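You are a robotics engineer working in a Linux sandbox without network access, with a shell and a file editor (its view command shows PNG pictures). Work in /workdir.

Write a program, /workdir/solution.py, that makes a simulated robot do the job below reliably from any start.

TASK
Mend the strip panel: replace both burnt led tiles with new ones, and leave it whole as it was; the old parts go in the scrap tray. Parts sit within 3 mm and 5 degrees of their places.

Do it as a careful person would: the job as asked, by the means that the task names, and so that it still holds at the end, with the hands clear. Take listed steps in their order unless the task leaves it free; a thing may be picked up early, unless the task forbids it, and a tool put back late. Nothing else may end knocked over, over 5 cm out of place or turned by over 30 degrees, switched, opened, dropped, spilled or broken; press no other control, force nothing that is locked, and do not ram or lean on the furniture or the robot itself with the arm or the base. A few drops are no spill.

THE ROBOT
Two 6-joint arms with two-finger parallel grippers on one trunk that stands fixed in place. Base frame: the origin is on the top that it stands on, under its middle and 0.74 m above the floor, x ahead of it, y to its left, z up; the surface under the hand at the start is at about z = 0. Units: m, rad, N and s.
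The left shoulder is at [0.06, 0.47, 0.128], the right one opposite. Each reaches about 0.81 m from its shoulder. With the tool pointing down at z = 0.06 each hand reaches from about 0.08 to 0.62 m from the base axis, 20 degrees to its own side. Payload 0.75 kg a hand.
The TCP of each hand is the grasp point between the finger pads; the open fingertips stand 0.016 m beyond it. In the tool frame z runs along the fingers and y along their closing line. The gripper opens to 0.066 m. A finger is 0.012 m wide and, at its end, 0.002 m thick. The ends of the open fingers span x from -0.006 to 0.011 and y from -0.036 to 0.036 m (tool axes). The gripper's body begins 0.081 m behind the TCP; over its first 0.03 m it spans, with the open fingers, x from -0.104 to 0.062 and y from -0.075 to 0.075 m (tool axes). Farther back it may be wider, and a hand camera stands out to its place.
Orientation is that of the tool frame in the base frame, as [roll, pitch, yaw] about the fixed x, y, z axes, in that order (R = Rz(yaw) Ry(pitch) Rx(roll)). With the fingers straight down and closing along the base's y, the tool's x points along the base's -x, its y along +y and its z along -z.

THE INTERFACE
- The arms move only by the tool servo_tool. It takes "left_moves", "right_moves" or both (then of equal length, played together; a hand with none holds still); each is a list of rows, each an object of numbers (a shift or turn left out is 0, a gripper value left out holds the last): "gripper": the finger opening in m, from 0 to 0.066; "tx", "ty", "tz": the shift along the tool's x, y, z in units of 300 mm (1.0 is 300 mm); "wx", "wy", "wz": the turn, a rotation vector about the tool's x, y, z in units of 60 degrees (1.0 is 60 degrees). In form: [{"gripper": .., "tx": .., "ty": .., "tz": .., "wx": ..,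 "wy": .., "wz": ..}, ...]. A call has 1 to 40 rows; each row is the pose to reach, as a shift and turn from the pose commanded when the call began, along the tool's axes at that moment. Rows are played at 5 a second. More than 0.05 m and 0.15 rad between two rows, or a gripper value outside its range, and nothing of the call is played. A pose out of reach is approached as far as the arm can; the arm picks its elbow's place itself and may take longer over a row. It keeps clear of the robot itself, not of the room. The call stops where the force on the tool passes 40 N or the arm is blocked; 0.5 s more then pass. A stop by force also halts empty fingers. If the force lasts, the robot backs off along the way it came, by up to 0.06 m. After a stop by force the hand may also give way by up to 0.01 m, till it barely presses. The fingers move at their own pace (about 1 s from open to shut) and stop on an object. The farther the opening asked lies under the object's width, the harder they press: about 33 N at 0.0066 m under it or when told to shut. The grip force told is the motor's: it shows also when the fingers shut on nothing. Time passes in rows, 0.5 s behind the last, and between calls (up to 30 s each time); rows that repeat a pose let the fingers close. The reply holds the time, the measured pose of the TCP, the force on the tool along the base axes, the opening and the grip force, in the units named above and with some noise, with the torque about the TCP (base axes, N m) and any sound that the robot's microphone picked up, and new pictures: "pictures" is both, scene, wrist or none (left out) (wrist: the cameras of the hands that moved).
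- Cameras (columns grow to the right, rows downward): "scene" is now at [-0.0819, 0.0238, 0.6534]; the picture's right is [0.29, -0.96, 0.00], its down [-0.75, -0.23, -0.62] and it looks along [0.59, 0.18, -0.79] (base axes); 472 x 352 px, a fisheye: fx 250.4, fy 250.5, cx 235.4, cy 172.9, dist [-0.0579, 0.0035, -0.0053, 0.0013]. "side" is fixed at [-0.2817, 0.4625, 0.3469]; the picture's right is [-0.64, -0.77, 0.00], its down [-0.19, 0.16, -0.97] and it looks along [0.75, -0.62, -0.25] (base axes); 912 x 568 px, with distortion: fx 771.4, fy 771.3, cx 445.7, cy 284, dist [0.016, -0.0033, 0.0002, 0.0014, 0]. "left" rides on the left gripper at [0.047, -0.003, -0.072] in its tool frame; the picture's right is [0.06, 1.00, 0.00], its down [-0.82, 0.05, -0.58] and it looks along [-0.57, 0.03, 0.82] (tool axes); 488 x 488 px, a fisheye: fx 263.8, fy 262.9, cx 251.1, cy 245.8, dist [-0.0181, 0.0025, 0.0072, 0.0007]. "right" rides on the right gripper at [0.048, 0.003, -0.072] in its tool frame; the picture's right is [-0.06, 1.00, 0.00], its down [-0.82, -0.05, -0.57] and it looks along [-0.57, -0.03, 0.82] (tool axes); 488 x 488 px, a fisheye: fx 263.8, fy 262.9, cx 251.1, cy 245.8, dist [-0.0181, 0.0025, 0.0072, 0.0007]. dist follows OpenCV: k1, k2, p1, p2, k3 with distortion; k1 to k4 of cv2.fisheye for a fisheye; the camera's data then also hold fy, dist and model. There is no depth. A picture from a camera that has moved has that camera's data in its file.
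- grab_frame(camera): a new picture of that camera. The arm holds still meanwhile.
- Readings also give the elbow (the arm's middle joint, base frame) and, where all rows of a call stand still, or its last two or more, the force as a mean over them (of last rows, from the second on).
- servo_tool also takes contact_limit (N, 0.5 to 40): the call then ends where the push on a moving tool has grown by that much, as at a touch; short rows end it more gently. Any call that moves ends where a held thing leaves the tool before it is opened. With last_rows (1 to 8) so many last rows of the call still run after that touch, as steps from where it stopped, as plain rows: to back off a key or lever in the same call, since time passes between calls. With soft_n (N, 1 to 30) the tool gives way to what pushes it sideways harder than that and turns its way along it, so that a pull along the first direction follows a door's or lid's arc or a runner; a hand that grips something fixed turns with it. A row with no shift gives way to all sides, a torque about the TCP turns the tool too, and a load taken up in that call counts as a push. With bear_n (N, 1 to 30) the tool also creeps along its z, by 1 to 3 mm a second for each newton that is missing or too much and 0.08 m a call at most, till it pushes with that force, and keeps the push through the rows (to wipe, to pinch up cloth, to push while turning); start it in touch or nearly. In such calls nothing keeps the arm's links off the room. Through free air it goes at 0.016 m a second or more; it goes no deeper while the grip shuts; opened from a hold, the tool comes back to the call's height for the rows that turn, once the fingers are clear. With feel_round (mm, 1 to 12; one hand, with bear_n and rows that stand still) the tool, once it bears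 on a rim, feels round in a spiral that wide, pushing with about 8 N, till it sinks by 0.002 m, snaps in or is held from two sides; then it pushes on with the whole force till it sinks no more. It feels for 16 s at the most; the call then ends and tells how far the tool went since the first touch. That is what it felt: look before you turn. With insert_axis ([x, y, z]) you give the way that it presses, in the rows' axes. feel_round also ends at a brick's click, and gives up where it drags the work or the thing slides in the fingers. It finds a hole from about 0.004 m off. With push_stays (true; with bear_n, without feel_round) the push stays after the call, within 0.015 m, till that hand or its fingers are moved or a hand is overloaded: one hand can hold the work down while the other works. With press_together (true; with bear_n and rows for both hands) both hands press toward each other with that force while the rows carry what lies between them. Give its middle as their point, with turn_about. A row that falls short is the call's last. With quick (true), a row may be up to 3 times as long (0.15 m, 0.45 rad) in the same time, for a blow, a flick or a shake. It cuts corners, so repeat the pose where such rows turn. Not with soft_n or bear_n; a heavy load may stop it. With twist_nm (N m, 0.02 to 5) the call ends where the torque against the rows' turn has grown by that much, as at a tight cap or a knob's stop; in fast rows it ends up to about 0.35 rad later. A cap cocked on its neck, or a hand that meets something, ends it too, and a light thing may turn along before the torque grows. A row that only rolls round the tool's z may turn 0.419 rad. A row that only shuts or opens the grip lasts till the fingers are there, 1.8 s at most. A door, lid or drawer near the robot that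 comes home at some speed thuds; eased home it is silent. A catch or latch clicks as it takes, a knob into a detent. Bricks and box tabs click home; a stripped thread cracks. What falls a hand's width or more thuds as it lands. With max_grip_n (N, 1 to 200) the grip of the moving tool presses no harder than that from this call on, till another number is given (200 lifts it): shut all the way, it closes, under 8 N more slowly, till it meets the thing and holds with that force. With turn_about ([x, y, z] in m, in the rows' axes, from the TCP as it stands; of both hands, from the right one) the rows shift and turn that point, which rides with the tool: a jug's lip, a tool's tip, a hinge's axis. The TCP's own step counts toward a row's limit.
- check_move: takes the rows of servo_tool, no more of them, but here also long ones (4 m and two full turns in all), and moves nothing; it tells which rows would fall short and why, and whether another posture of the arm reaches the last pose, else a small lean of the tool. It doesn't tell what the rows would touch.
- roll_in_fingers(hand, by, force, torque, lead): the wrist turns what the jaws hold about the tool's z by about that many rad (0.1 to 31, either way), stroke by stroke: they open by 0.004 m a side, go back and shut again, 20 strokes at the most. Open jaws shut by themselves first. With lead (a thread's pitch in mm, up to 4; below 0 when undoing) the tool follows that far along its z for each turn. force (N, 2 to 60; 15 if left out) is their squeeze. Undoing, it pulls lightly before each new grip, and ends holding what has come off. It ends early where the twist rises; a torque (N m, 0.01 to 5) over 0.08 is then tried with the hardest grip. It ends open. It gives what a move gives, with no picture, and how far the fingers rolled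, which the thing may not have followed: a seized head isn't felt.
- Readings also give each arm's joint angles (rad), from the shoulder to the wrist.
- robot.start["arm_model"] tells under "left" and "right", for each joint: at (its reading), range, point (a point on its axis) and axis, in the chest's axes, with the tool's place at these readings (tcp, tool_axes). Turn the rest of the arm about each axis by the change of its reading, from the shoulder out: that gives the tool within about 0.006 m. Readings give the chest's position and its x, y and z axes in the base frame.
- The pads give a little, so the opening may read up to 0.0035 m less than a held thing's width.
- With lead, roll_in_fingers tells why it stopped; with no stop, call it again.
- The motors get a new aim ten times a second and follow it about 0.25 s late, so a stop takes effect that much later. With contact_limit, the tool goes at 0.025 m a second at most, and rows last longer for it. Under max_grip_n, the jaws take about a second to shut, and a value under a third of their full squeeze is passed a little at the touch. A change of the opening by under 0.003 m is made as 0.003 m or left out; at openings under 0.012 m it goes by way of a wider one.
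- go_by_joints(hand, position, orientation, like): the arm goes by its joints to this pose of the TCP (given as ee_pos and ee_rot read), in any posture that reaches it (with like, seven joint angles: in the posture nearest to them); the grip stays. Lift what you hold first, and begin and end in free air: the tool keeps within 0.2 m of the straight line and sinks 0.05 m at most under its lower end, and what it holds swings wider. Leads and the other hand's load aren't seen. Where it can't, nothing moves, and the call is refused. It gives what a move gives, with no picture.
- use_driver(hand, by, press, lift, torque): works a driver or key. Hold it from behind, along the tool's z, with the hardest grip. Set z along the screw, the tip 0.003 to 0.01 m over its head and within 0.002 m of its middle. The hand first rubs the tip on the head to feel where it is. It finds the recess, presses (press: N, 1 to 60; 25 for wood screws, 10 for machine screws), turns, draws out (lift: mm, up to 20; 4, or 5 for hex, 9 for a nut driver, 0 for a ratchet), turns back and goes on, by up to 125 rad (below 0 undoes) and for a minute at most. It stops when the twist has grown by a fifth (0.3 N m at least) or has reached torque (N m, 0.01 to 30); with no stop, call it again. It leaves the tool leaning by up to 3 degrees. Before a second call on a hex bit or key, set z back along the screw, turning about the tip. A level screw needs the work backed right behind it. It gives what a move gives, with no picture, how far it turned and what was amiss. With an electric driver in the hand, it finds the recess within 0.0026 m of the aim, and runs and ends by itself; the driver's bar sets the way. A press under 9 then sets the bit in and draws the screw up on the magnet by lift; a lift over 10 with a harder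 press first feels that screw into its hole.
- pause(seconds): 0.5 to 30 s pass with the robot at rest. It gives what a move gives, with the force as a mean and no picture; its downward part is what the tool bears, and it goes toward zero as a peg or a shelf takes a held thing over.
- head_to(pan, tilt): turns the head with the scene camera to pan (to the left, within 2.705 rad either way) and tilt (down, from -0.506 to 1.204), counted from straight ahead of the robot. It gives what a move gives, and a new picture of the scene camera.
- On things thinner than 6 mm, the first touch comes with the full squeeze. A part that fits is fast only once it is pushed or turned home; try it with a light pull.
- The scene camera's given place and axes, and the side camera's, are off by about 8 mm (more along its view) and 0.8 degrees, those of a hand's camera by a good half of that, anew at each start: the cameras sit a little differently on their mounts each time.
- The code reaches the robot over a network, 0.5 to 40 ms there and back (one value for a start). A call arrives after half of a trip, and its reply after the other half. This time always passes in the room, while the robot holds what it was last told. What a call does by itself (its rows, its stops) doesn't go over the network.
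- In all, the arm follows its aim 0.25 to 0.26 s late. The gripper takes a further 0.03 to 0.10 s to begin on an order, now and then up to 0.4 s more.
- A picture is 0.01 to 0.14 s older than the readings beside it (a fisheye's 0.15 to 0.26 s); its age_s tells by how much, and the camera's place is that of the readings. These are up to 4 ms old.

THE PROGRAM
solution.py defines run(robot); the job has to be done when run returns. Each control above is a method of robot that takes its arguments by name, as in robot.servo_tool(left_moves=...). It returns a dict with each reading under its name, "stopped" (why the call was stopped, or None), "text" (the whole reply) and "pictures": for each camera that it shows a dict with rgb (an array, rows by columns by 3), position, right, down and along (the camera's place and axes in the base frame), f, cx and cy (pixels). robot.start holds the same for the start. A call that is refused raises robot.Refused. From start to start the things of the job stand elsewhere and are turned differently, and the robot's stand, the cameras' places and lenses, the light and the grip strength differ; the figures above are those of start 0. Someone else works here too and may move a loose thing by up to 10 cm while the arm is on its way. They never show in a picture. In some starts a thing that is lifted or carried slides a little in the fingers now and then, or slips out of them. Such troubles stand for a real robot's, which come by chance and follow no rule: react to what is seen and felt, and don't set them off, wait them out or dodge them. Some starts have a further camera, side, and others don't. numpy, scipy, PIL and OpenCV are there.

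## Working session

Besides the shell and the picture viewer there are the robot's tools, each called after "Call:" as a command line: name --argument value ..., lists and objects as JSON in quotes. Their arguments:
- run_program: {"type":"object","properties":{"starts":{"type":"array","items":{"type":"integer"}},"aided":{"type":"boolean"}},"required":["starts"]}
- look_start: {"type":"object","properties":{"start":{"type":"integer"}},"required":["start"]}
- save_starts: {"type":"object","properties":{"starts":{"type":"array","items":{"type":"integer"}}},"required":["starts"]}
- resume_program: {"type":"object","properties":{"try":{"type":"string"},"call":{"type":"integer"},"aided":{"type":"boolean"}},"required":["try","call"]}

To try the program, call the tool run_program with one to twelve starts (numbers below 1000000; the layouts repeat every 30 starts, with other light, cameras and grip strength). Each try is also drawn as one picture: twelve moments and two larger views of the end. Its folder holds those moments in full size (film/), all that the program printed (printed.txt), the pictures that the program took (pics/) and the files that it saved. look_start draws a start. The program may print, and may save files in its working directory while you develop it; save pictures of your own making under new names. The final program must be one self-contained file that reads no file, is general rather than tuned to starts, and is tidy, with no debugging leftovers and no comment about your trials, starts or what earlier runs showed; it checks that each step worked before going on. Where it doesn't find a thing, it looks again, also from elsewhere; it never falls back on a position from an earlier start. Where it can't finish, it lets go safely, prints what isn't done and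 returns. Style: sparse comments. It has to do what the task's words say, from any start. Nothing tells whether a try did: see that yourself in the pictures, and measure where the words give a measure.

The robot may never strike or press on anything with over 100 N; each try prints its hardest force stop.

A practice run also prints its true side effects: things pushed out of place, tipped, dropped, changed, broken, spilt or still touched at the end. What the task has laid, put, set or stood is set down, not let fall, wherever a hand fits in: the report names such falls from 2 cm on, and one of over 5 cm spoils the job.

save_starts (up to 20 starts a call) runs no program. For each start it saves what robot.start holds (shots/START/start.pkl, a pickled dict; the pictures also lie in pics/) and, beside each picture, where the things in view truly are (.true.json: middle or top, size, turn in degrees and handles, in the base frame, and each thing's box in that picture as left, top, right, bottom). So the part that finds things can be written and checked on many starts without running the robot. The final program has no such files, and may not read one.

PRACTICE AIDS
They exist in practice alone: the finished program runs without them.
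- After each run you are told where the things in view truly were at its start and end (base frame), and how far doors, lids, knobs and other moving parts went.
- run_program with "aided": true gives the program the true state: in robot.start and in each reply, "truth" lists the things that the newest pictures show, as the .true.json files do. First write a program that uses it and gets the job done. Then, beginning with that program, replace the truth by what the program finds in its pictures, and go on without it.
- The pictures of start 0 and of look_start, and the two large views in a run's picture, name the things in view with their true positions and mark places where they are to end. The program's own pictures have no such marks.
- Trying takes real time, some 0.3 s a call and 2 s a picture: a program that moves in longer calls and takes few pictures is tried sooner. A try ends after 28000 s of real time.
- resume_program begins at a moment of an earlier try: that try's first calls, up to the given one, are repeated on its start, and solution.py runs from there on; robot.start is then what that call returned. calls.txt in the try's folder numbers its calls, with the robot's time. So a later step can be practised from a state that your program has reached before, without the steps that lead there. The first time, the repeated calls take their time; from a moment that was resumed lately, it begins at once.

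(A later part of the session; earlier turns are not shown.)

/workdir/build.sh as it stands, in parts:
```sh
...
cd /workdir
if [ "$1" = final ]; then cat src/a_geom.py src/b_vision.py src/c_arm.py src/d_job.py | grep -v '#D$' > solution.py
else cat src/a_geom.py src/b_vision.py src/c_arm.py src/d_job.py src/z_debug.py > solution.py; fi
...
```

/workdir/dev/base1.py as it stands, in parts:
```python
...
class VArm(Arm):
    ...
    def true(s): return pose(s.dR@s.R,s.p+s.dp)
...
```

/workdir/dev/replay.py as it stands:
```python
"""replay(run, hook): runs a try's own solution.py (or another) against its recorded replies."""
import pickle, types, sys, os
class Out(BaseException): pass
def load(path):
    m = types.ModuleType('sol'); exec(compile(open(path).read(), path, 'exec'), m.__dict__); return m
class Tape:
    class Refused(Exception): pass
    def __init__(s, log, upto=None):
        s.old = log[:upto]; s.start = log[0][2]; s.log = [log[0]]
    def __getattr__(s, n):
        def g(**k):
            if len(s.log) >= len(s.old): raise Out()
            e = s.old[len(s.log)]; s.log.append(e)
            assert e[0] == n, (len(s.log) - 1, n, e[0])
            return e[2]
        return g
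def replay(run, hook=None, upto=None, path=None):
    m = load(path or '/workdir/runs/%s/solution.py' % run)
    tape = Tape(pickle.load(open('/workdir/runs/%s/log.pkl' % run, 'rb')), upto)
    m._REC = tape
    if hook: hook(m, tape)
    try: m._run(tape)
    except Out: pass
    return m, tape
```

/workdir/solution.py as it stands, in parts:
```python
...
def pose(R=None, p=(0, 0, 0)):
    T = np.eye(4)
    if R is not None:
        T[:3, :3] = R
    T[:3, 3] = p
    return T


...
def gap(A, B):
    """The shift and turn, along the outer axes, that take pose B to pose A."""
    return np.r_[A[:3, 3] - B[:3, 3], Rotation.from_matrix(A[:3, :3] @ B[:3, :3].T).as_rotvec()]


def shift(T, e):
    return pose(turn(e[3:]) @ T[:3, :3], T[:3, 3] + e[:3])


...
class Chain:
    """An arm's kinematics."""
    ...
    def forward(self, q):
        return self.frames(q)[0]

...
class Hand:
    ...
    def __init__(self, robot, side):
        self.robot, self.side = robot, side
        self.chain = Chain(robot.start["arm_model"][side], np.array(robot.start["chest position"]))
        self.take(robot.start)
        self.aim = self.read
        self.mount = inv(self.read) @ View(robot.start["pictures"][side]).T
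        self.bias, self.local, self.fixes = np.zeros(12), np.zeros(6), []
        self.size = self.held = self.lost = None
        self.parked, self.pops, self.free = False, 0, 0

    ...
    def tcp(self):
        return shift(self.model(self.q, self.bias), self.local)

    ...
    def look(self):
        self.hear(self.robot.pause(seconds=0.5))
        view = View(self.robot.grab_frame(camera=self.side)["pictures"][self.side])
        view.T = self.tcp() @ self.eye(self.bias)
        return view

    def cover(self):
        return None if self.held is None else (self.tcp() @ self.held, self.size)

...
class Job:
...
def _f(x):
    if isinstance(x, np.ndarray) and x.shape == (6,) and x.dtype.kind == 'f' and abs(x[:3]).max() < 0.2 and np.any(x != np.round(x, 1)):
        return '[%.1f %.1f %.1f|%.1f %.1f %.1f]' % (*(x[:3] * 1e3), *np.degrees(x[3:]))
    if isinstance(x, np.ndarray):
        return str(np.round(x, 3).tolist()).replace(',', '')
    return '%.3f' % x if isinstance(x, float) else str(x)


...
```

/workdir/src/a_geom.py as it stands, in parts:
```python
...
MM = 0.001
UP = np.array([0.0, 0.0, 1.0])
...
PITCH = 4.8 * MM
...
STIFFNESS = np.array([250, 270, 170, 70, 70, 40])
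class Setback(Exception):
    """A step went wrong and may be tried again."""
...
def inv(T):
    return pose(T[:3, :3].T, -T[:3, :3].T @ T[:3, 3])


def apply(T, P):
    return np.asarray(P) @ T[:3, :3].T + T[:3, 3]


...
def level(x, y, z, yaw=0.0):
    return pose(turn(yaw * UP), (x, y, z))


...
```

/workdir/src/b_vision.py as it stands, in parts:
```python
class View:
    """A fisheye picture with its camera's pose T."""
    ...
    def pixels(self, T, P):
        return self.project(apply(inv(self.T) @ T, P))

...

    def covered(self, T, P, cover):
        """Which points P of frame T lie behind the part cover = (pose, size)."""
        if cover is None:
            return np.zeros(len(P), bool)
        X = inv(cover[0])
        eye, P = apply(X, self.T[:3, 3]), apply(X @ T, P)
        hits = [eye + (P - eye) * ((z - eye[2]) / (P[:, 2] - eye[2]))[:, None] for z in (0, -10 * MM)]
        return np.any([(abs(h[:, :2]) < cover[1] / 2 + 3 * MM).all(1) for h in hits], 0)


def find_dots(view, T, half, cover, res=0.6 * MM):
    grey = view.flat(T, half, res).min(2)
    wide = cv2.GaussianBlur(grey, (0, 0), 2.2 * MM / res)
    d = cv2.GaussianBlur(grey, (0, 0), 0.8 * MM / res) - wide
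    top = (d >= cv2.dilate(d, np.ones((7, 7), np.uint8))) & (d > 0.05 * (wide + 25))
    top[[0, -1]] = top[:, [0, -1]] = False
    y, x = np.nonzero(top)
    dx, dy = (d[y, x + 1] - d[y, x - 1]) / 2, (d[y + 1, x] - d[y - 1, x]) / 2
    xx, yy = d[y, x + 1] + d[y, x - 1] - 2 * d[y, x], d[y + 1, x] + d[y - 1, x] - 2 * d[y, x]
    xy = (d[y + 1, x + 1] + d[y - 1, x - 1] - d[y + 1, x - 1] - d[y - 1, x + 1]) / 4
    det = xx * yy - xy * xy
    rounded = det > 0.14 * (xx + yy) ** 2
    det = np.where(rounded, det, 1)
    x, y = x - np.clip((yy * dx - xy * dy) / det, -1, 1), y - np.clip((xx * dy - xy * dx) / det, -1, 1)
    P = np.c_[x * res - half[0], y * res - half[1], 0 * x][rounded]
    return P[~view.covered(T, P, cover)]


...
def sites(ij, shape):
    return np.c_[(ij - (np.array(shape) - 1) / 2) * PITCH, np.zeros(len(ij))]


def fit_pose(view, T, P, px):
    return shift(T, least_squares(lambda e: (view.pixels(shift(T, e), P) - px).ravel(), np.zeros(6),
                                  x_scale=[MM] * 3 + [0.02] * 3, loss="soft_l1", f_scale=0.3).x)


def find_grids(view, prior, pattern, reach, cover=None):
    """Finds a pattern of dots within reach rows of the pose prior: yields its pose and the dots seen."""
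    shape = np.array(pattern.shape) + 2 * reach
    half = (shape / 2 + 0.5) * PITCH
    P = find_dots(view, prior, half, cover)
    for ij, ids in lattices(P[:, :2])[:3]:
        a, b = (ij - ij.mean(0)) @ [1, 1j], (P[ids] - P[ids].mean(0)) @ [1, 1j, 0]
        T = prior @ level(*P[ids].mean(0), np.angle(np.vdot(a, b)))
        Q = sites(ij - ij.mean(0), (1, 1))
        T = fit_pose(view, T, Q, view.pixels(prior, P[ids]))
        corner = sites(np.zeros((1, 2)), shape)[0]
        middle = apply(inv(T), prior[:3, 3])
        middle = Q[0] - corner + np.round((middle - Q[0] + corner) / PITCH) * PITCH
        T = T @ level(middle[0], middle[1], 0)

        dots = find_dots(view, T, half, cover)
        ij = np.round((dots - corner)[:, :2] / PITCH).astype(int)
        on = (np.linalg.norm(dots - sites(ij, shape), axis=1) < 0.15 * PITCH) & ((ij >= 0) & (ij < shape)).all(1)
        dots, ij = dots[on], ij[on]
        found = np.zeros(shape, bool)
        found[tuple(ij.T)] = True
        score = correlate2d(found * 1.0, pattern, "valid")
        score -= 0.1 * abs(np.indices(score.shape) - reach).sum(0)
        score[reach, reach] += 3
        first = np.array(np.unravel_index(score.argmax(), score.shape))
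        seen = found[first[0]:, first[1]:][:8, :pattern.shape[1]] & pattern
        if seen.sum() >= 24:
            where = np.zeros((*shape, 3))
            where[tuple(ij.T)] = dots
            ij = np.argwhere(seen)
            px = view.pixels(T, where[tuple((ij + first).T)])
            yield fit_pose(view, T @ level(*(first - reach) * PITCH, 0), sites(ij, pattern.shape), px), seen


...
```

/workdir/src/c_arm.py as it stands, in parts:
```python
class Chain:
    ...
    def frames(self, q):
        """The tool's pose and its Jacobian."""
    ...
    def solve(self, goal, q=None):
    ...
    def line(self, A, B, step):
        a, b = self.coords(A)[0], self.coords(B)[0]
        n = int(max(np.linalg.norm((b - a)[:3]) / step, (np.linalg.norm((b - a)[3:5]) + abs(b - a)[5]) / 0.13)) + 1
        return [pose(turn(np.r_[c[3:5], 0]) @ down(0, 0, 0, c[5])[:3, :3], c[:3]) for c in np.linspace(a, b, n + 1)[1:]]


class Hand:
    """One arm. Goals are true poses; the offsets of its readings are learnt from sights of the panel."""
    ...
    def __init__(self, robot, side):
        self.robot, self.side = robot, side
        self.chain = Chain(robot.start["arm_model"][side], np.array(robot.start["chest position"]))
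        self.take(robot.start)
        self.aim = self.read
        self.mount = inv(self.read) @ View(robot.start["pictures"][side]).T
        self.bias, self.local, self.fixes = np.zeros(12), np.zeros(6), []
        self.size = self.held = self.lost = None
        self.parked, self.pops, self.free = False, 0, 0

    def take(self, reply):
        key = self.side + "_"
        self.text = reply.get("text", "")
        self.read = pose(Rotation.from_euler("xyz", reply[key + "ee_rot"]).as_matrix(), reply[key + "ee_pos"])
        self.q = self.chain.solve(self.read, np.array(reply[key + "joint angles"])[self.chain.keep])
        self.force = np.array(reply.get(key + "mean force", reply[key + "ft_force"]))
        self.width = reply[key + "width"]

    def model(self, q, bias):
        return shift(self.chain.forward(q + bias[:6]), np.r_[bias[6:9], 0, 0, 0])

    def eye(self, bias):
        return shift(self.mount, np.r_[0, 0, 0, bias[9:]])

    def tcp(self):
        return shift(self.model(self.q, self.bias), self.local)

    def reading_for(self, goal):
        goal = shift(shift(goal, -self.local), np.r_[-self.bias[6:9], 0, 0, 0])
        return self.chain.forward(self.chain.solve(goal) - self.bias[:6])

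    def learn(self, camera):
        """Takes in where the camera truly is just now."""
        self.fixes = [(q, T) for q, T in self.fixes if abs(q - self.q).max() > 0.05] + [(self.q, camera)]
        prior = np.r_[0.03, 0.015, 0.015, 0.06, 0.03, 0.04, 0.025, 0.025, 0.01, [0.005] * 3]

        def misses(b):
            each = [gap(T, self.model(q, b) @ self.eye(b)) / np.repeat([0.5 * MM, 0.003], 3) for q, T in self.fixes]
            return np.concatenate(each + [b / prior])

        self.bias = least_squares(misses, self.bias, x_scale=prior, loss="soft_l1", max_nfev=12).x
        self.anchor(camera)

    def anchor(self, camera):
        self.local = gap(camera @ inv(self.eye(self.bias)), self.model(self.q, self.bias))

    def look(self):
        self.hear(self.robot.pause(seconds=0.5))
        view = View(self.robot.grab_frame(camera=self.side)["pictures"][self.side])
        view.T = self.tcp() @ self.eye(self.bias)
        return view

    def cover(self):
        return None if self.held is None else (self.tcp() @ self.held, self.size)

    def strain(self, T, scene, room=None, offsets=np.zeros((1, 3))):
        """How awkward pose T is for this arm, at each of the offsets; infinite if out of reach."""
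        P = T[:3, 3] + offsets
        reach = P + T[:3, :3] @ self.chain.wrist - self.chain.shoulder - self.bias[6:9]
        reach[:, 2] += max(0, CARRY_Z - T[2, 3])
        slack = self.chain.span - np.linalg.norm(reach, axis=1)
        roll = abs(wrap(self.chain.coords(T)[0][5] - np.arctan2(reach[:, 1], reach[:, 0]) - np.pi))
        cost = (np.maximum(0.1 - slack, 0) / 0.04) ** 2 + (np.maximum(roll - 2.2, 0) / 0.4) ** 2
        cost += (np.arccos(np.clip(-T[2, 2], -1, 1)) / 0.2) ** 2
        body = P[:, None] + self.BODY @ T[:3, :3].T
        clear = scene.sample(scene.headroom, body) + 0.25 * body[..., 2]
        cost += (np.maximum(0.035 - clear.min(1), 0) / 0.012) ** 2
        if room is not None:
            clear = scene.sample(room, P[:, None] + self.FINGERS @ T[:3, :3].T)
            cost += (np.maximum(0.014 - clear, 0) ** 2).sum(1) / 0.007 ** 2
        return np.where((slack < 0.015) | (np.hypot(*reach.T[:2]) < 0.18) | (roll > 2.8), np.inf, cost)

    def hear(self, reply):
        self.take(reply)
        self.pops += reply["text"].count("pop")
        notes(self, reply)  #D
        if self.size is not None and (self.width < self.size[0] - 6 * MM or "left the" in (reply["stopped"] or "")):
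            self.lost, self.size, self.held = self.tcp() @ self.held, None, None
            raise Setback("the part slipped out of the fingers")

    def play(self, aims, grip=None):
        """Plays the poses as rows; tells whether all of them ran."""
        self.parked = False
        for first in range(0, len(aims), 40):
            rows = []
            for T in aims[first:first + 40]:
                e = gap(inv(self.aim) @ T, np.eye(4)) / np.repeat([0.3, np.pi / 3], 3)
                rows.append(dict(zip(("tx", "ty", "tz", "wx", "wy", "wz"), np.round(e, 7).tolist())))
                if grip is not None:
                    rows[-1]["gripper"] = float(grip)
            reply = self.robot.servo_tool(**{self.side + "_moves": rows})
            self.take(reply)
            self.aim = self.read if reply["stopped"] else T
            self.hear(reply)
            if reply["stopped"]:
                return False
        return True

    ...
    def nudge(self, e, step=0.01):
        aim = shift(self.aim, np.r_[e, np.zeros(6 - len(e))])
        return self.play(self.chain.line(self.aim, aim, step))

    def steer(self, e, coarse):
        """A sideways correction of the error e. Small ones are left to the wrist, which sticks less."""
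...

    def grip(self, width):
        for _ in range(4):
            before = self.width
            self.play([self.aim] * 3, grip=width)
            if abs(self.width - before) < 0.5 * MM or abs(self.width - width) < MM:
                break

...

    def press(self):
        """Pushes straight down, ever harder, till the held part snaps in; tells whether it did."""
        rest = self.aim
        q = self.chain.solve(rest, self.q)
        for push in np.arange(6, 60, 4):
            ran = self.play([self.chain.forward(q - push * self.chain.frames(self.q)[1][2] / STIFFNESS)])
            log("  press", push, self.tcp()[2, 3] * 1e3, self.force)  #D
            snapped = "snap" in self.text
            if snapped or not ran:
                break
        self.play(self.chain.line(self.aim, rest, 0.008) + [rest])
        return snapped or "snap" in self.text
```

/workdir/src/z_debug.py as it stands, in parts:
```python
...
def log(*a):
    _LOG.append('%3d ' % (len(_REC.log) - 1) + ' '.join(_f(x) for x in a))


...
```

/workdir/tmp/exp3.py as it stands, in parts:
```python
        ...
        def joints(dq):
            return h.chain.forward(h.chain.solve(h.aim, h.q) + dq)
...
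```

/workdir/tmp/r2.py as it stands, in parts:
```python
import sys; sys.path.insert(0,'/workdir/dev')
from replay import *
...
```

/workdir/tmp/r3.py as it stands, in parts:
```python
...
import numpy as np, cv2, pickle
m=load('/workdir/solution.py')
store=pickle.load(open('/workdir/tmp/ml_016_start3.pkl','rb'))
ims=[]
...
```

```bash
cd /workdir && cat > tmp/r4.py <<'E'
import sys; sys.path.insert(0,'/workdir/dev')
from replay import *
import numpy as np, cv2
out=[]
def hook(m,tape):
    s=m.Job.sight
    def sight(self,hand,view=None,reach=3):
        view=view or hand.look()
        rec=dict(n=len(tape.log)-1,side=hand.side,q=hand.q.copy(),prior=view.T.copy(),rgb=view.rgb,f=view.f,c=view.c,k=view.k,panel=self.panel.copy(),filled=self.filled.copy(),cover=hand.cover(),tcp=hand.tcp(),width=hand.width,mount=hand.mount.copy(),cam=None,reach=reach,force=hand.force.copy(),held=None if hand.held is None else hand.held.copy())
        out.append(rec)
        r=s(self,hand,view,reach)
        rec['cam']=view.T.copy(); rec['seen']=r
        return r
    m.Job.sight=sight
m,t=replay(sys.argv[1],hook)
import pickle; pickle.dump((t.start['arm_model'],t.start['chest position'],out),open('/workdir/tmp/sights_%s.pkl'%sys.argv[1],'wb'))
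print(len(out))
E
(python3 tmp/r4.py 016_start0; python3 tmp/r4.py 016_start1) & (python3 tmp/r4.py 016_start2; python3 tmp/r4.py 016_start3); wait
cat > tmp/r5.py <<'E'
import sys; sys.path.insert(0,'/workdir/dev')
from replay import *
import numpy as np, pickle
from scipy.optimize import least_squares
m=load('/workdir/solution.py')
for run in ('016_start0','016_start1','016_start2','016_start3'):
  am,chest,S=pickle.load(open('/workdir/tmp/sights_%s.pkl'%run,'rb'))
  for side in ('left','right'):
    ch=m.Chain(am[side],np.array(chest))
    R=[r for r in S if r['side']==side and r['cam'] is not None and r['seen'].sum()>150]
    if run=='016_start3' and side=='left':
        for r in R:
            if r['n']>=456: r['cam']=m.pose(p=-4.8e-3*r['panel'][:3,1]*-1)@r['cam']
    mount=R[0]['mount']
    for name,tool in (('plain',1e-6),('tool',0.003)):
        prior=np.r_[0.03,0.015,0.015,0.06,0.03,0.04,0.025,0.025,0.01,[0.005]*3,[tool]*3]
        def res(b):
            return np.array([m.gap(r['cam'],m.shift(ch.forward(r['q']+b[:6])@m.pose(p=b[12:]),np.r_[b[6:9],0,0,0])@m.shift(mount,np.r_[0,0,0,b[9:12]])) for r in R])
        b=least_squares(lambda b:np.r_[(res(b)/np.repeat([0.5e-3,0.003],3)).ravel(),b/prior],np.zeros(15),x_scale=prior,loss='soft_l1').x
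        e=res(b)
        print(run,side,name,len(R),'roll range %.0f'%np.degrees(np.ptp([r['q'][5] for r in R])),'rms',m._f(np.sqrt((e**2).mean(0))),'max',m._f(abs(e).max(0)),np.round(b[12:]*1e3,1),np.round(np.degrees(b[9:12]),1))
E
python3 tmp/r5.py
```

```text
28
42
30
58
016_start0 left plain 6 roll range 5 rms [0.1 0.3 0.2|0.1 0.1 0.0] max [0.2 0.4 0.3|0.2 0.1 0.1] [ 0.  0. -0.] [-0.  -0.1 -0. ]
016_start0 left tool 6 roll range 5 rms [0.1 0.2 0.1|0.1 0.1 0.0] max [0.2 0.4 0.2|0.2 0.1 0.1] [ 1.6  0.  -0.9] [-0.  -0.1 -0. ]
016_start0 right plain 21 roll range 12 rms [0.1 0.2 0.4|0.1 0.1 0.1] max [0.3 0.3 1.3|0.2 0.2 0.2] [ 0. -0. -0.] [0.1 0.1 0. ]
016_start0 right tool 21 roll range 12 rms [0.2 0.1 0.4|0.1 0.1 0.1] max [0.3 0.3 1.3|0.2 0.2 0.2] [ 0.3 -0.5 -0.8] [0.1 0.1 0. ]
016_start1 left plain 5 roll range 4 rms [0.1 0.0 0.1|0.0 0.0 0.0] max [0.1 0.1 0.2|0.1 0.1 0.1] [ 0. -0.  0.] [-0. -0.  0.]
016_start1 left tool 5 roll range 4 rms [0.1 0.0 0.1|0.0 0.0 0.0] max [0.1 0.1 0.1|0.1 0.1 0.1] [ 0.3 -0.1  0.2] [-0. -0.  0.]
016_start1 right plain 20 roll range 13 rms [0.2 0.2 0.3|0.0 0.1 0.0] max [0.6 0.4 0.9|0.1 0.2 0.1] [ 0. -0. -0.] [ 0.1 -0.1 -0. ]
016_start1 right tool 20 roll range 13 rms [0.2 0.2 0.3|0.0 0.1 0.0] max [0.6 0.4 0.9|0.1 0.2 0.1] [ 1.6 -0.8 -0.6] [ 0.1  0.  -0. ]
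016_start2 left plain 13 roll range 9 rms [0.3 0.1 0.2|0.1 0.1 0.0] max [0.8 0.3 0.7|0.1 0.5 0.1] [ 0. -0. -0.] [-0.1 -0.  -0. ]
016_start2 left tool 13 roll range 9 rms [0.3 0.1 0.2|0.1 0.1 0.0] max [0.8 0.2 0.7|0.1 0.5 0.1] [ 0.8 -0.2 -0.2] [-0.1 -0.  -0. ]
016_start2 right plain 13 roll range 12 rms [0.2 0.2 0.2|0.1 0.1 0.1] max [0.6 0.4 0.4|0.2 0.2 0.1] [ 0.  0. -0.] [ 0.1 -0.1 -0. ]
016_start2 right tool 13 roll range 12 rms [0.2 0.1 0.2|0.1 0.1 0.1] max [0.6 0.3 0.4|0.2 0.2 0.1] [ 0.2  0.  -1.2] [ 0.1 -0.1 -0. ]
016_start3 left plain 19 roll range 181 rms [0.3 1.5 0.4|0.1 0.1 0.1] max [0.6 5.6 1.0|0.2 0.3 0.1] [0. 0. 0.] [ 0.2 -0.2 -0.2]
016_start3 left tool 19 roll range 181 rms [0.4 1.2 0.2|0.1 0.1 0.0] max [1.0 4.9 0.5|0.1 0.3 0.1] [1.4 0.2 0.3] [ 0.1 -0.2  0. ]
016_start3 right plain 17 roll range 12 rms [0.2 0.2 0.2|0.1 0.1 0.0] max [0.4 0.4 0.4|0.1 0.2 0.1] [ 0. -0. -0.] [0.2 0.  0. ]
016_start3 right tool 17 roll range 12 rms [0.1 0.2 0.2|0.1 0.1 0.0] max [0.3 0.4 0.4|0.1 0.2 0.1] [ 1.8 -0.2 -1.6] [0.2 0.1 0. ]
```

```bash
cd /workdir && grep -E "STEP|SETBACK|ENTRY|>>" tmp/l0.txt | cut -c1-120; awk '$1>=505 && $1<=548' tmp/l0.txt | cut -c1-110
```

```text
 20 STEP mask off 0
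 41    >> heard: pop
 53 STEP scrap 0
 72    >> heard: pop
 96 STEP tile 0
136 ENTRY True [-0.3 -0.4 4.3|0.4 -0.1 0.2] [-0.2 1.1 2.0]
145 SETBACK fit the part does not snap in
199 ENTRY True [-0.0 -0.3 4.1|0.2 -0.2 0.0] [0.3 -0.1 1.3]
209 SETBACK fit the part does not snap in
259 ENTRY True [0.3 -0.7 5.3|0.0 -0.1 -0.2] [-1.3 -2.7 9.3]
283 ENTRY True [0.0 0.2 5.3|0.4 -0.3 0.1] [-0.5 0.6 10.0]
284 SETBACK fit the plug is crosswise to its socket
334 ENTRY True [0.5 0.1 4.0|-0.1 -0.5 -0.1] [0.6 -1.1 2.6]
344 STEP mask on 0
383 ENTRY False [-0.2 0.5 4.0|-0.3 -0.1 0.1] [1.2 0.7 2.6]
397 STEP mask off 1
434 STEP scrap 4
474 STEP tile 4
511 ENTRY True [0.5 1.2 9.4|0.4 -0.3 -0.1] [0.7 0.3 6.9]
539 ENTRY True [0.8 0.5 5.7|0.0 -0.3 -0.0] [0.6 1.2 9.6]
565 ENTRY True [-0.3 0.1 6.3|0.7 0.2 0.1] [-1.4 -2.5 7.0]
566 SETBACK fit the plug is crosswise to its socket
619 ENTRY True [0.2 -0.1 4.2|-0.4 -0.1 0.1] [0.4 -0.3 4.0]
632 STEP mask on 1
662 ENTRY False [1.0 -0.4 25.9|-0.0 0.1 0.0] [0.4 -0.8 7.4]
674 ENTRY False [-0.1 -0.4 26.6|-0.2 -0.3 -0.2] [-0.3 -1.0 7.2]
697 ENTRY False [0.5 -0.2 4.4|0.4 -0.0 -0.2] [0.9 -1.4 2.4]
505   dn [-0.9 -0.7 11.6|-0.0 0.1 -0.1] [-0.9 -2.4 0.9]
506   dn [-1.1 -1.2 10.4|-0.2 0.2 -0.1] [-1.5 -3.7 0.1]
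507   dn [-0.2 -0.2 10.4|0.1 -0.0 -0.1] [-2.1 -4.2 -0.1]
507   dn [-0.2 -0.2 10.4|0.1 -0.0 -0.1] [-2.1 -4.2 -0.1]
508   dn [-0.2 -0.1 10.4|0.1 -0.0 -0.1] [-1.3 -2.6 0.8]
509   dn [0.3 0.5 9.9|0.2 -0.1 -0.1] [0.2 -0.7 1.2]
510   dn [0.5 1.2 9.5|0.4 -0.3 -0.1] [0.2 -1.1 1.5]
511   dn [0.5 1.2 9.4|0.4 -0.3 -0.1] [0.7 0.3 6.9]
511 ENTRY True [0.5 1.2 9.4|0.4 -0.3 -0.1] [0.7 0.3 6.9]
515 gauge 64 [-0.0 -0.0 0.0|-0.1 -0.0 -0.0] 88888888
515 sight right [-0.3 0.1 0.2|0.1 0.1 0.0] [0 0 27 64 0 0]
519 sight right [0.3 -0.1 0.1|-0.0 0.0 0.0] [0 0 18 64 0 0]
519   dn [-1.8 0.8 26.9|0.0 0.0 0.7] [3.12 6.59 -0.25]
520   dn [-2.0 0.4 19.8|0.4 -0.1 0.6] [3.5 7.1 0.3]
521   dn [-0.2 0.1 19.9|0.4 -0.5 0.5] [2.5 4.2 -0.7]
522   dn [0.1 1.0 20.3|0.6 -0.7 0.3] [2.2 3.8 -0.5]
523   dn [0.5 0.1 18.0|0.5 -0.8 0.0] [1.4 3.2 -0.2]
524   dn [0.6 0.0 17.9|0.5 -0.8 0.0] [2.0 3.3 0.5]
525   dn [0.8 0.1 17.5|0.5 -0.8 0.0] [2.1 4.0 -0.1]
526   dn [-0.3 0.0 14.3|0.8 -0.6 -0.1] [2.6 4.9 0.3]
527   dn [-1.3 -2.2 15.1|0.0 -0.2 0.0] [-2.3 -4.9 -1.1]
528   dn [-0.4 0.3 16.2|0.2 -0.3 -0.3] [-3.0 -6.0 -0.6]
529   dn [-0.6 0.5 15.3|0.1 -0.1 -0.3] [-3.0 -5.6 -0.6]
530   dn [-0.3 0.8 15.4|0.2 -0.2 0.2] [-1.9 -3.0 -0.7]
531   dn [0.3 1.8 15.9|0.5 -0.5 0.2] [-0.6 -0.4 1.5]
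532   dn [0.1 0.2 12.8|-0.1 -0.4 0.4] [-1.5 -4.7 -0.5]
532   dn [0.1 0.2 12.8|-0.1 -0.4 0.4] [-1.5 -4.7 -0.5]
533   dn [0.7 1.3 12.4|0.4 -0.5 0.4] [0.1 1.7 1.9]
534   dn [-0.5 -0.8 9.6|-0.3 -0.1 0.2] [-3.4 -4.3 -0.4]
535   dn [0.4 0.1 9.1|-0.2 -0.3 0.0] [-1.3 -1.2 0.8]
536   dn [0.2 0.1 8.0|-0.2 -0.2 0.1] [-0.7 -2.3 0.1]
536   dn [0.2 0.1 8.0|-0.2 -0.2 0.1] [-0.7 -2.3 0.1]
537   dn [0.5 0.5 6.6|-0.2 -0.3 0.1] [-1.5 -2.0 0.8]
538   dn [0.8 0.5 5.7|-0.1 -0.3 -0.0] [0.1 -0.7 6.2]
539   dn [0.8 0.5 5.7|0.0 -0.3 -0.0] [0.6 1.2 9.6]
539 ENTRY True [0.8 0.5 5.7|0.0 -0.3 -0.0] [0.6 1.2 9.6]
543 gauge 64 [-0.0 0.0 -0.0|0.1 0.0 0.1] 88888888
543 sight right [-0.3 -1.2 -1.9|1.8 -0.3 -0.1] [0 0 0 56 0 0]
547 sight right [0.1 0.4 -0.2|0.0 -0.2 -0.2] [0 0 2 56 0 0]
547   dn [-2.3 -0.8 23.8|0.3 0.6 0.6] [3.49 6.5 -0.7]
548   dn [-1.2 0.2 22.0|0.7 0.3 0.5] [3.0 6.2 -1.1]
```

```bash
cd /workdir && grep -E "heard|topped" runs/016_start0/log.txt | sed -E 's/stops so far[^/]*//' | cut -c1-160; python3 - <<'E'
import pickle,numpy as np
L=pickle.load(open('runs/016_start0/log.pkl','rb'))
for n in list(range(536,545)):
    k,a,r=L[n]
    if k=='servo_tool':
        rows=a.get('right_moves')
        print(n,[[round(x.get(c,0)*300,1) for c in('tx','ty','tz')] for x in rows][:6],np.round(np.array(r['right_ee_pos'])*1e3,1),np.round(r['right_ee_rot'],3),r['right_ft_force'],r['right_ft_torque'])
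print(L[540][2]['text'])
E
awk '$1>=126 && $1<=146' runs/016_start0/log.txt | grep -v "stops so far" | cut -c1-110
```

```text
 41    >> heard: pop
 72    >> heard: pop
144    >> / stopped in row 1 (right hand): the force on the tool passed its limit at 40 N (the readings are from after the stop); the commanded pose is now the 
208    >> / stopped in row 1 (right hand): the force on the tool passed its limit at 42 N (the readings are from after the stop); the commanded pose is now the 
339    >> heard: snap / 
390    >> heard: snap / 
414    >> heard: pop / 
452    >> heard: pop / 
540    >> heard: pop, pop, pop, pop / 
541    >> heard: snap / 
627    >> heard: snap / 
703    >> heard: snap, snap / 
536 [[0.5, -0.1, 1.4]] [310.6  47.2  69.7] [ 3.077  0.323 -1.628] [-0.7, -2.3, 0.1] [-0.05, 0.07, -0.01]
537 [[0.5, -0.1, 1.4]] [310.9  47.5  68.3] [ 3.079  0.323 -1.628] [-1.5, -2.0, 0.8] [-0.03, 0.01, -0.01]
538 [[0.8, 0.2, 1.4]] [311.2  47.5  67.4] [ 3.079  0.323 -1.63 ] [0.1, -0.7, 6.2] [-0.13, 0.08, 0.05]
539 [[0.8, 0.3, 1.4]] [311.3  47.5  67.4] [ 3.079  0.326 -1.63 ] [0.6, 1.2, 9.6] [-0.28, 0.13, 0.05]
540 [[-2.2, 0.5, -6.6], [-4.4, 0.9, -13.2], [-6.6, 1.4, -19.9], [-8.9, 1.8, -26.5], [-11.1, 2.3, -33.1]] [308.1  44.2  80.1] [ 3.061  0.293 -1.632] [0.2, 0.2, -1.7] [0.06, 0.0, 0.03]
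541 [[-2.3, 4.4, -13.6], [-5.7, 2.7, -14.3], [-5.7, 2.7, -14.3], [-5.7, 2.7, -14.3]] [308.8  47.5 100.7] [ 3.066  0.309 -1.625] [4.1, 7.1, 0.0] [-0.09, 0.03, -0.07]
544 [[2.4, -0.1, -1.0], [2.4, -0.1, -1.0]] [307.6  45.8 101. ] [ 3.07   0.331 -1.626] [3.3, 7.4, -0.4] [-0.08, 0.05, 0.01]
time_s: 555.3
left_ee_pos: [0.2676, 0.4607, 0.2507]
left_ee_rot: [-3.091, -0.002, 3.131]
left_ft_force: [-1.2, -0.5, 0.1]
left_ft_torque: [0.02, 0.02, 0.01]
left_width: 0.0614
left_gripper_force: 0.1
left_joint angles: [-0.003, -0.496, 0.0, 1.967, 0.051, 1.674, -0.01]
left_elbow: [-0.03, 0.4699, 0.4201]
right_ee_pos: [0.3081, 0.0442, 0.0801]
right_ee_rot: [3.061, 0.293, -1.632]
right_ft_force: [0.2, 0.2, -1.7]
right_ft_torque: [0.06, 0.0, 0.03]
right_width: 0.0365
right_gripper_force: 32.9
right_joint angles: [1.052, 0.658, 0.0, 1.107, 0.218, 1.157, -0.536]
right_elbow: [0.174, -0.2701, 0.329]
right joints allow a turn about the tool's z of: [3.491, -2.443]
chest position: [0.0, 0.0001, 0.1281]
chest axes: [[1.0, 0.0, 0.0], [0.0, 1.0, 0.0], [0.0, 0.0, 1.0]]
head pan, tilt: [-0.002, 1.051]
heard: pop, pop, pop, pop
stops so far: 2, the hardest at 42 N
126   dn [-0.3 0.1 18.1|0.1 -0.1 0.1] [-0.1 -0.9 0.8]
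127   dn [0.0 0.5 17.3|0.3 -0.2 0.1] [0.5 0.9 1.5]
128   dn [-0.3 0.3 15.4|0.4 -0.0 0.0] [0.2 0.7 1.0]
129   dn [-0.4 0.2 14.4|0.4 -0.0 0.1] [0.7 0.2 2.5]
130   dn [-0.3 0.0 11.7|0.1 0.0 0.1] [-0.7 -0.5 1.5]
130   dn [-0.3 0.0 11.7|0.1 0.0 0.1] [-0.7 -0.5 1.5]
131   dn [-0.1 0.7 10.1|0.3 -0.1 0.1] [0.2 1.0 0.9]
132   dn [-0.2 0.7 9.4|0.4 -0.1 0.1] [0.4 0.0 2.3]
133   dn [-0.0 0.4 7.9|0.4 -0.1 0.1] [0.3 -0.3 1.4]
133   dn [0.0 -0.3 7.9|0.4 -0.1 0.1] [0.3 -0.3 1.4]
134   dn [-0.4 -0.6 6.9|0.4 -0.1 0.1] [0.6 0.4 2.1]
135   dn [-0.2 -0.3 5.8|0.4 -0.1 0.1] [-0.2 -0.4 1.3]
136   dn [-0.3 -0.4 4.3|0.4 -0.1 0.2] [-0.2 1.1 2.0]
136 ENTRY True [-0.3 -0.4 4.3|0.4 -0.1 0.2] [-0.2 1.1 2.0]
137   press 6 58.848 [0.6 2.9 9.9]
138   press 10 58.762 [0.6 2.0 11.5]
139   press 14 58.675 [2.6 4.7 17.3]
140   press 18 58.562 [3.7 4.3 22.3]
141   press 22 58.590 [2.7 4.1 27.6]
142   press 26 58.417 [3.8 7.1 27.9]
143   press 30 58.318 [5.0 7.8 30.7]
144   press 34 58.587 [0.6 0.8 -0.2]
145 SETBACK fit the part does not snap in
145 spot 1.002 [0.43 -0.15 0.018] 135.347
```

```bash
cd /workdir && for r in 016_start1 016_start2 015_start0 015_start1 015_start2 015_start3 014_start0 014_start12; do echo == $r; grep -E "SETBACK|ENTRY|snap" runs/$r/log.txt | sed -E 's/stops so far[^/]*//'| cut -c1-90; done; python3 - <<'E'
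import pickle,numpy as np
for s in range(4):
    L=pickle.load(open('runs/016_start%d/log.pkl'%s,'rb'))
    import collections
    c=collections.Counter(k for k,a,r in L); t=collections.Counter()
    for k,a,r in L: t[k]+=r.get('real',0)
    print(dict(c),{k:round(v) for k,v in t.items()},L[-1][2]['time_s'])
E
```

```text
== 016_start1
163 ENTRY True [0.2 -0.6 6.1|0.8 -0.3 0.2] [-0.1 -0.4 7.8]
185 ENTRY True [0.1 -0.6 8.7|0.1 -0.3 0.2] [0.2 -2.1 9.5]
207 ENTRY True [0.3 -0.0 5.3|0.4 0.1 -0.1] [-0.3 -0.4 8.2]
208 SETBACK fit the plug is crosswise to its socket
254 ENTRY True [0.6 0.1 3.4|0.5 0.5 0.2] [-0.6 0.2 0.7]
259    >> heard: snap
302 ENTRY False [0.1 -0.0 4.2|0.2 -0.0 -0.1] [-0.7 0.6 1.3]
306    >> heard: snap
432 ENTRY True [-0.0 0.1 2.8|-0.2 -0.3 -0.1] [-1.0 -2.3 1.0]
437    >> heard: snap
482 ENTRY False [-0.0 -0.2 4.3|-0.1 -0.0 -0.1] [-0.5 -0.5 1.9]
487    >> heard: snap
== 016_start2
134 ENTRY True [-0.4 -0.4 4.1|-0.2 0.4 -0.1] [0.0 0.4 2.3]
140    >> heard: snap
184 ENTRY False [0.0 0.9 3.3|0.2 -0.4 0.1] [0.9 4.0 2.4]
189    >> heard: snap
326 ENTRY True [0.2 0.1 6.0|-0.7 -0.0 -0.0] [-0.5 -0.3 7.0]
349 ENTRY True [-0.1 -0.0 6.1|-0.8 -0.4 0.1] [1.0 -1.1 8.3]
350 SETBACK fit the plug is crosswise to its socket
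399 ENTRY True [0.4 -0.3 3.8|0.0 0.5 -0.2] [0.9 -0.9 1.4]
404    >> heard: snap
446 ENTRY False [0.4 -0.5 4.3|-0.0 -0.5 -0.2] [1.1 -0.7 2.5]
452    >> heard: snap
== 015_start0
== 015_start1
== 015_start2
== 015_start3
== 014_start0
== 014_start12
{'start': 1, 'servo_tool': 571, 'head_to': 5, 'pause': 67, 'grab_frame': 67} {'start': 0, 'servo_tool': 1707, 'head_to': 17, 'pause': 159, 'grab_frame': 122} 719.5
{'start': 1, 'servo_tool': 389, 'head_to': 5, 'pause': 50, 'grab_frame': 50} {'start': 0, 'servo_tool': 1147, 'head_to': 17, 'pause': 118, 'grab_frame': 87} 514.0
{'start': 1, 'servo_tool': 360, 'head_to': 5, 'pause': 47, 'grab_frame': 47} {'start': 0, 'servo_tool': 1034, 'head_to': 17, 'pause': 104, 'grab_frame': 78} 470.3
{'start': 1, 'servo_tool': 701, 'head_to': 5, 'pause': 85, 'grab_frame': 85} {'start': 0, 'servo_tool': 2071, 'head_to': 16, 'pause': 212, 'grab_frame': 146} 874.6
```

```bash
cd /workdir && python3 - <<'E'
import json,glob
for s in (0,5,17):
    f=glob.glob('shots/%d/**/*scene*.true.json'%s,recursive=True)[0]
    d=json.load(open(f))
    L=d if isinstance(d,list) else d.get('things',d)
    print(s,[(t['name'],[round(x,3) for x in t.get('middle',t.get('top'))]) for t in L])
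E
ls shots/0 shots/0/pics
```

```text
shots/0:
pics
start.pkl

shots/0/pics:
000_left.json
000_left.png
000_left.true.json
000_right.json
000_right.png
000_right.true.json
000_scene.json
000_scene.png
000_scene.true.json
000_side.json
000_side.png
000_side.true.jsonTraceback (most recent call last):
  File "<stdin>", line 6, in <module>
TypeError: 'NoneType' object is not iterable
```

View /workdir/runs/016_start1/film.png

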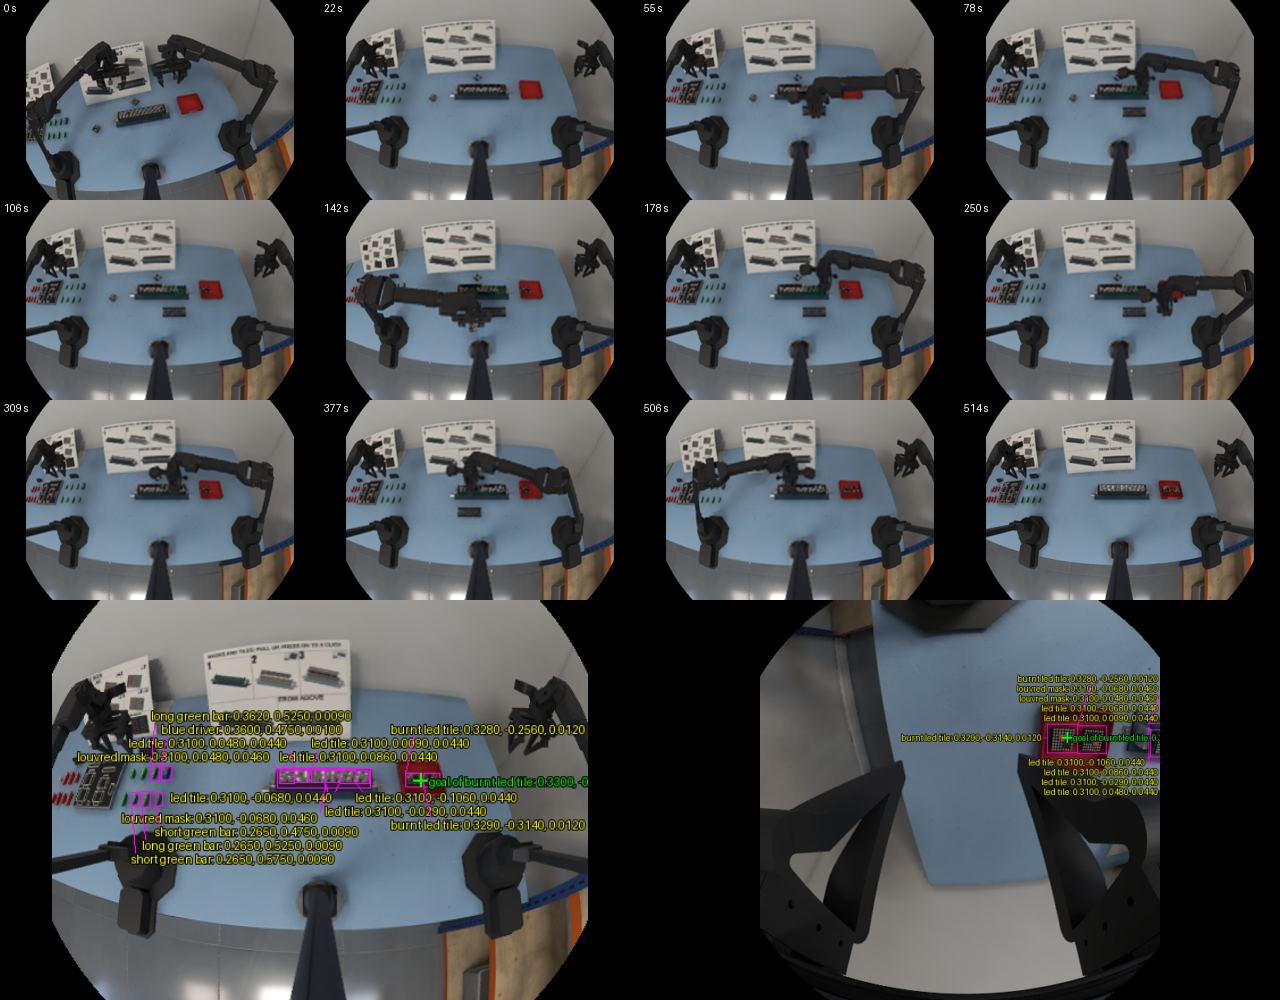

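```bash
cd /workdir && cp -r src src_v2 && python3 - <<'E'
def sub(path, *pairs):
    s=open(path).read()
    for a,b in pairs:
        assert s.count(a)==1,(path,a,s.count(a))
        s=s.replace(a,b)
    open(path,'w').write(s)

s=open('src/b_vision.py').read() if False else None
import re
for f in ('src/a_geom.py','src/b_vision.py'):
    if 'def covered' in open(f).read(): VF=f
print(VF)
s=open(VF).read()
i=s.index('    def covered'); j=s.index('def find_dots')
s=s[:i]+'''    def behind(self, T, P, screens):
        """Which points P of frame T lie behind one of the rectangles (pose, size)."""
        hidden = np.zeros(len(P), bool)
        for S, size in screens:
            eye, Q = apply(inv(S), self.T[:3, 3]), apply(inv(S) @ T, P)
            hit = eye + (Q - eye) * (eye[2] / (eye[2] - Q[:, 2]))[:, None]
            hidden |= (abs(hit[:, :2]) < size / 2 + 3 * MM).all(1)
        return hidden

    def plain(self, T, P):
        """Which points P of frame T are well inside the picture and seen from above."""
        ray = apply(inv(T), self.T[:3, 3]) - P
        inside = np.linalg.norm(self.pixels(T, P) - self.c, axis=1) < 0.47 * len(self.rgb)
        return inside & (ray[:, 2] > 0.75 * np.linalg.norm(ray, axis=1))


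'''+s[j:]
open(VF,'w').write(s)
sub('src/b_vision.py',
('def find_dots(view, T, half, cover, res','def find_dots(view, T, half, screens, res'),
('P[~view.covered(T, P, cover)]','P[~view.behind(T, P, screens)]'),
('''def fit_pose(view, T, P, px):
    return shift(T, least_squares(lambda e: (view.pixels(shift(T, e), P) - px).ravel(), np.zeros(6),
                                  x_scale=[MM] * 3 + [0.02] * 3, loss="soft_l1", f_scale=0.3).x)
''','''def fit_pose(view, T, P, px, prior, trust):
    """The pose near T that puts points P at pixels px; trust is the weight of the prior's tilt."""
    def misses(e):
        X = shift(T, e)
        return np.r_[(view.pixels(X, P) - px).ravel(), trust * (X - prior)[:2, 2]]

    return shift(T, least_squares(misses, np.zeros(6), x_scale=[MM] * 3 + [0.02] * 3, loss="soft_l1", f_scale=0.3).x)
'''),
('pattern, reach, cover=None):','pattern, reach, screens=(), trust=0):'),
('P = find_dots(view, prior, half, cover)','P = find_dots(view, prior, half, screens)'),
('T = fit_pose(view, T, Q, view.pixels(prior, P[ids]))','T = fit_pose(view, T, Q, view.pixels(prior, P[ids]), prior, trust)'),
('dots = find_dots(view, T, half, cover)','dots = find_dots(view, T, half, screens)'),
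('''        score = correlate2d(found * 1.0, pattern, "valid")
''','''        every = sites(np.argwhere(np.ones(shape)), shape)
        missing = (view.plain(T, every) & ~view.behind(T, every, screens)).reshape(shape) & ~found
        score = correlate2d(found - 0.8 * missing, pattern, "valid")
'''),
('''            yield fit_pose(view, T @ level(*(first - reach) * PITCH, 0), sites(ij, pattern.shape), px), seen
''','''            T = T @ level(*(first - reach) * PITCH, 0)
            yield fit_pose(view, T, sites(ij, pattern.shape), px, prior, trust), seen
'''))

s=open('src/c_arm.py').read()
i=s.index('    def model(self, q, bias)'); j=s.index('    def strain')
s=s[:i]+'''    def model(self, q, bias):
        """The tool's pose, given offsets of the joints, of the arm's foot and of the tool."""
        return pose(p=bias[6:9]) @ self.chain.forward(q + bias[:6]) @ shift(np.eye(4), bias[9:])

    def tcp(self):
        return shift(self.model(self.q, self.bias), self.local)

    def reading_for(self, goal):
        goal = pose(p=-self.bias[6:9]) @ shift(goal, -self.local) @ inv(shift(np.eye(4), self.bias[9:]))
        return self.chain.forward(self.chain.solve(goal) - self.bias[:6])

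    def learn(self, camera, sure):
        """Takes in where the camera truly is just now."""
        tool = camera @ inv(self.mount)
        prior = np.r_[0.03, 0.015, 0.015, 0.06, 0.03, 0.04, 0.025, 0.025, 0.01, [0.002] * 3, [0.005] * 3]

        def misses(b):
            each = [gap(T, self.model(q, b)) / np.repeat([0.5 * MM, 0.003], 3) for q, T in self.fixes]
            return np.concatenate(each + [b / prior])

        if sure:
            self.fixes = [(q, T) for q, T in self.fixes if abs(q - self.q).max() > 0.05] + [(self.q, tool)]
            self.bias = least_squares(misses, self.bias, x_scale=prior, loss="soft_l1", max_nfev=15).x
        self.local = gap(tool, self.model(self.q, self.bias))

    def look(self):
        self.hear(self.robot.pause(seconds=0.5))
        view = View(self.robot.grab_frame(camera=self.side)["pictures"][self.side])
        view.T = self.tcp() @ self.mount
        return view

    def screens(self):
        """Rectangles that cover the fingers and the held part, as the camera sees them."""
        T, finger = self.tcp(), np.array([0.4, 0.4])
        screens = [(T @ pose(p=(-0.19, s * (0.2 + self.width / 2), 0.016)), finger) for s in (1, -1)]
        if self.held is not None:
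            screens += [(T @ self.held @ level(0, 0, z), self.size) for z in (0, -10 * MM)]
        return screens

'''+s[j:]
open('src/c_arm.py','w').write(s)
sub('src/c_arm.py',
('np.zeros(12), np.zeros(6), []','np.zeros(15), np.zeros(6), []'),
('self.parked, self.pops, self.free = False, 0, 0','self.parked, self.undone, self.free = False, 0, 0'),
('''        self.pops += reply["text"].count("pop")
''','''        self.undone += self.heard.count("pop") - self.heard.count("snap")
'''),
('''        self.text = reply.get("text", "")
''','''        self.heard = " ".join(line for line in reply.get("text", "").splitlines() if line.startswith("heard"))
'''),
('''            reply = self.robot.servo_tool(**{self.side + "_moves": rows})
''','''            try:
                reply = self.robot.servo_tool(**{self.side + "_moves": rows})
            except self.robot.Refused as refusal:
                raise Setback(f"a move was refused: {refusal}")
'''),
('''    def grip(self, width):''','''    def flex(self, aim, torques):
        """The aim that adds these torques to the joints."""
        return self.chain.forward(self.chain.solve(aim, self.q) + torques / STIFFNESS)

    def draw(self, goal, height):
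        """Rises out of a tight place. Only the shoulder turns back, so no joint's lag swings the part aside."""
        for _ in range(30):
            e = gap(goal, self.tcp())
            log("  up", -e, self.force)  #D
            if -e[2] > height or self.force[2] < -20:
                break
            lever = self.chain.frames(self.q)[1][2, 1]
            self.play([self.flex(shift(self.aim, self.steer(e, False)), np.eye(6)[1] * STIFFNESS * 3 * MM / lever)])
        self.nudge(0.025 * UP, 0.005)

    def grip(self, width):'''),
('''        q = self.chain.solve(rest, self.q)
        for push in np.arange(6, 60, 4):
            ran = self.play([self.chain.forward(q - push * self.chain.frames(self.q)[1][2] / STIFFNESS)])
            log("  press", push, self.tcp()[2, 3] * 1e3, self.force)  #D
            snapped = "snap" in self.text
            if snapped or not ran:
                break
        self.play(self.chain.line(self.aim, rest, 0.008) + [rest])
        return snapped or "snap" in self.text
''','''        before = self.undone
        for push in np.arange(6, 60, 4):
            ran = self.play([self.flex(rest, -push * self.chain.frames(self.q)[1][2])])
            log("  press", push, self.tcp()[2, 3] * 1e3, self.force)  #D
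            if self.undone < before or not ran or self.force[2] > most:
                break
        self.play(self.chain.line(self.aim, rest, 0.008) + [rest])
        return self.undone < before
'''),
('''    def press(self):
        """Pushes straight down, ever harder, till the held part snaps in; tells whether it did."""''','''    def press(self, most=40):
        """Pushes straight down, ever harder, till something snaps in; tells whether it did."""'''))
E
grep -n "self.text\|\.pops\|cover" src/*.py
```

```text
src/b_vision.py
src/c_arm.py:113:        """Rectangles that cover the fingers and the held part, as the camera sees them."""
src/d_job.py:62:        found = [(T, seen) for T, seen in find_grids(view, self.panel, pattern, reach, hand.cover())
```

```bash
cd /workdir && cat > tmp/r6.py <<'E'
import sys; sys.path.insert(0,'/workdir/dev')
from replay import *
import numpy as np
def hook(m,tape):
    p=m.Hand.press; pl=m.Hand.play; rec=[None]
    def play(hand,aims,grip=None):
        r=pl(hand,aims,grip)
        if rec[0] is not None: rec[0].append('%.1f/%d'%(((hand.tcp()@hand.held)[2,3]-m.PANEL_Z)*1e3,hand.force[2]))
        return r
    def press(hand):
        rec[0]=[]; r=p(hand); print('tile' if hand.size is m.TILE else 'mask',r,' '.join(rec[0])); rec[0]=None; return r
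    m.Hand.play=play; m.Hand.press=press
replay(sys.argv[1],hook)
E
(python3 tmp/r6.py 016_start0; python3 tmp/r6.py 016_start1) > tmp/o1.txt & (python3 tmp/r6.py 016_start2; python3 tmp/r6.py 016_start3) > tmp/o2.txt; wait; cat tmp/o1.txt tmp/o2.txt
```

```text
tile False 3.7/9 3.6/11 3.5/17 3.4/22 3.4/27 3.2/27 3.1/30 3.4/0 3.4/1
tile False 3.4/7 3.3/15 3.2/16 3.1/20 3.1/26 3.0/28 2.9/30 3.0/36 3.3/0 3.4/2
tile True 3.9/8 3.7/13 3.2/15 3.1/20 -1.0/19 -0.7/-2
mask True 0.1/5 -0.0/8 -0.4/15 -0.4/15 -0.5/20 -0.7/24 -1.6/24 -1.1/-4
tile True 4.1/9 0.8/12 0.7/16 0.6/19 0.6/22 0.5/25 0.5/27 -0.4/31 -0.2/-1
mask True 0.9/8 0.8/11 0.7/14 0.6/19 0.5/22 -0.6/24 -0.4/-2
tile True 1.2/5 1.0/10 0.9/14 0.8/16 -0.3/19 -0.5/0
mask True 0.3/5 0.1/10 0.0/15 -0.7/16 -0.8/-1
tile True 1.4/5 1.4/13 1.3/16 1.3/21 0.3/21 0.2/-1
mask True 0.6/3 0.3/9 0.1/14 -0.0/17 -0.4/19 -1.0/-3
tile True 3.7/9 0.8/11 0.8/13 0.8/17 0.7/20 -0.2/25 -0.3/-2
mask True -0.0/5 -0.1/9 -0.4/13 -0.5/16 -1.2/21 -1.3/-4
tile True 1.1/8 1.0/12 1.0/14 0.9/18 0.1/22 0.1/0
mask True 0.6/6 0.4/12 0.3/13 0.2/17 0.1/20 -0.7/24 -0.6/-4
tile True 3.5/8 0.5/9 0.4/15 0.3/17 0.2/22 0.2/24 0.2/27 -0.5/31 -0.3/0
mask True 0.8/4 0.3/8 -0.4/11 -0.6/-2
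tile True 1.1/10 1.1/10 1.0/17 0.9/21 0.9/22 -0.2/24 -0.3/1
mask True 0.6/10 0.5/10 0.1/13 0.1/20 -0.1/22 -0.8/27 -0.8/-2
```

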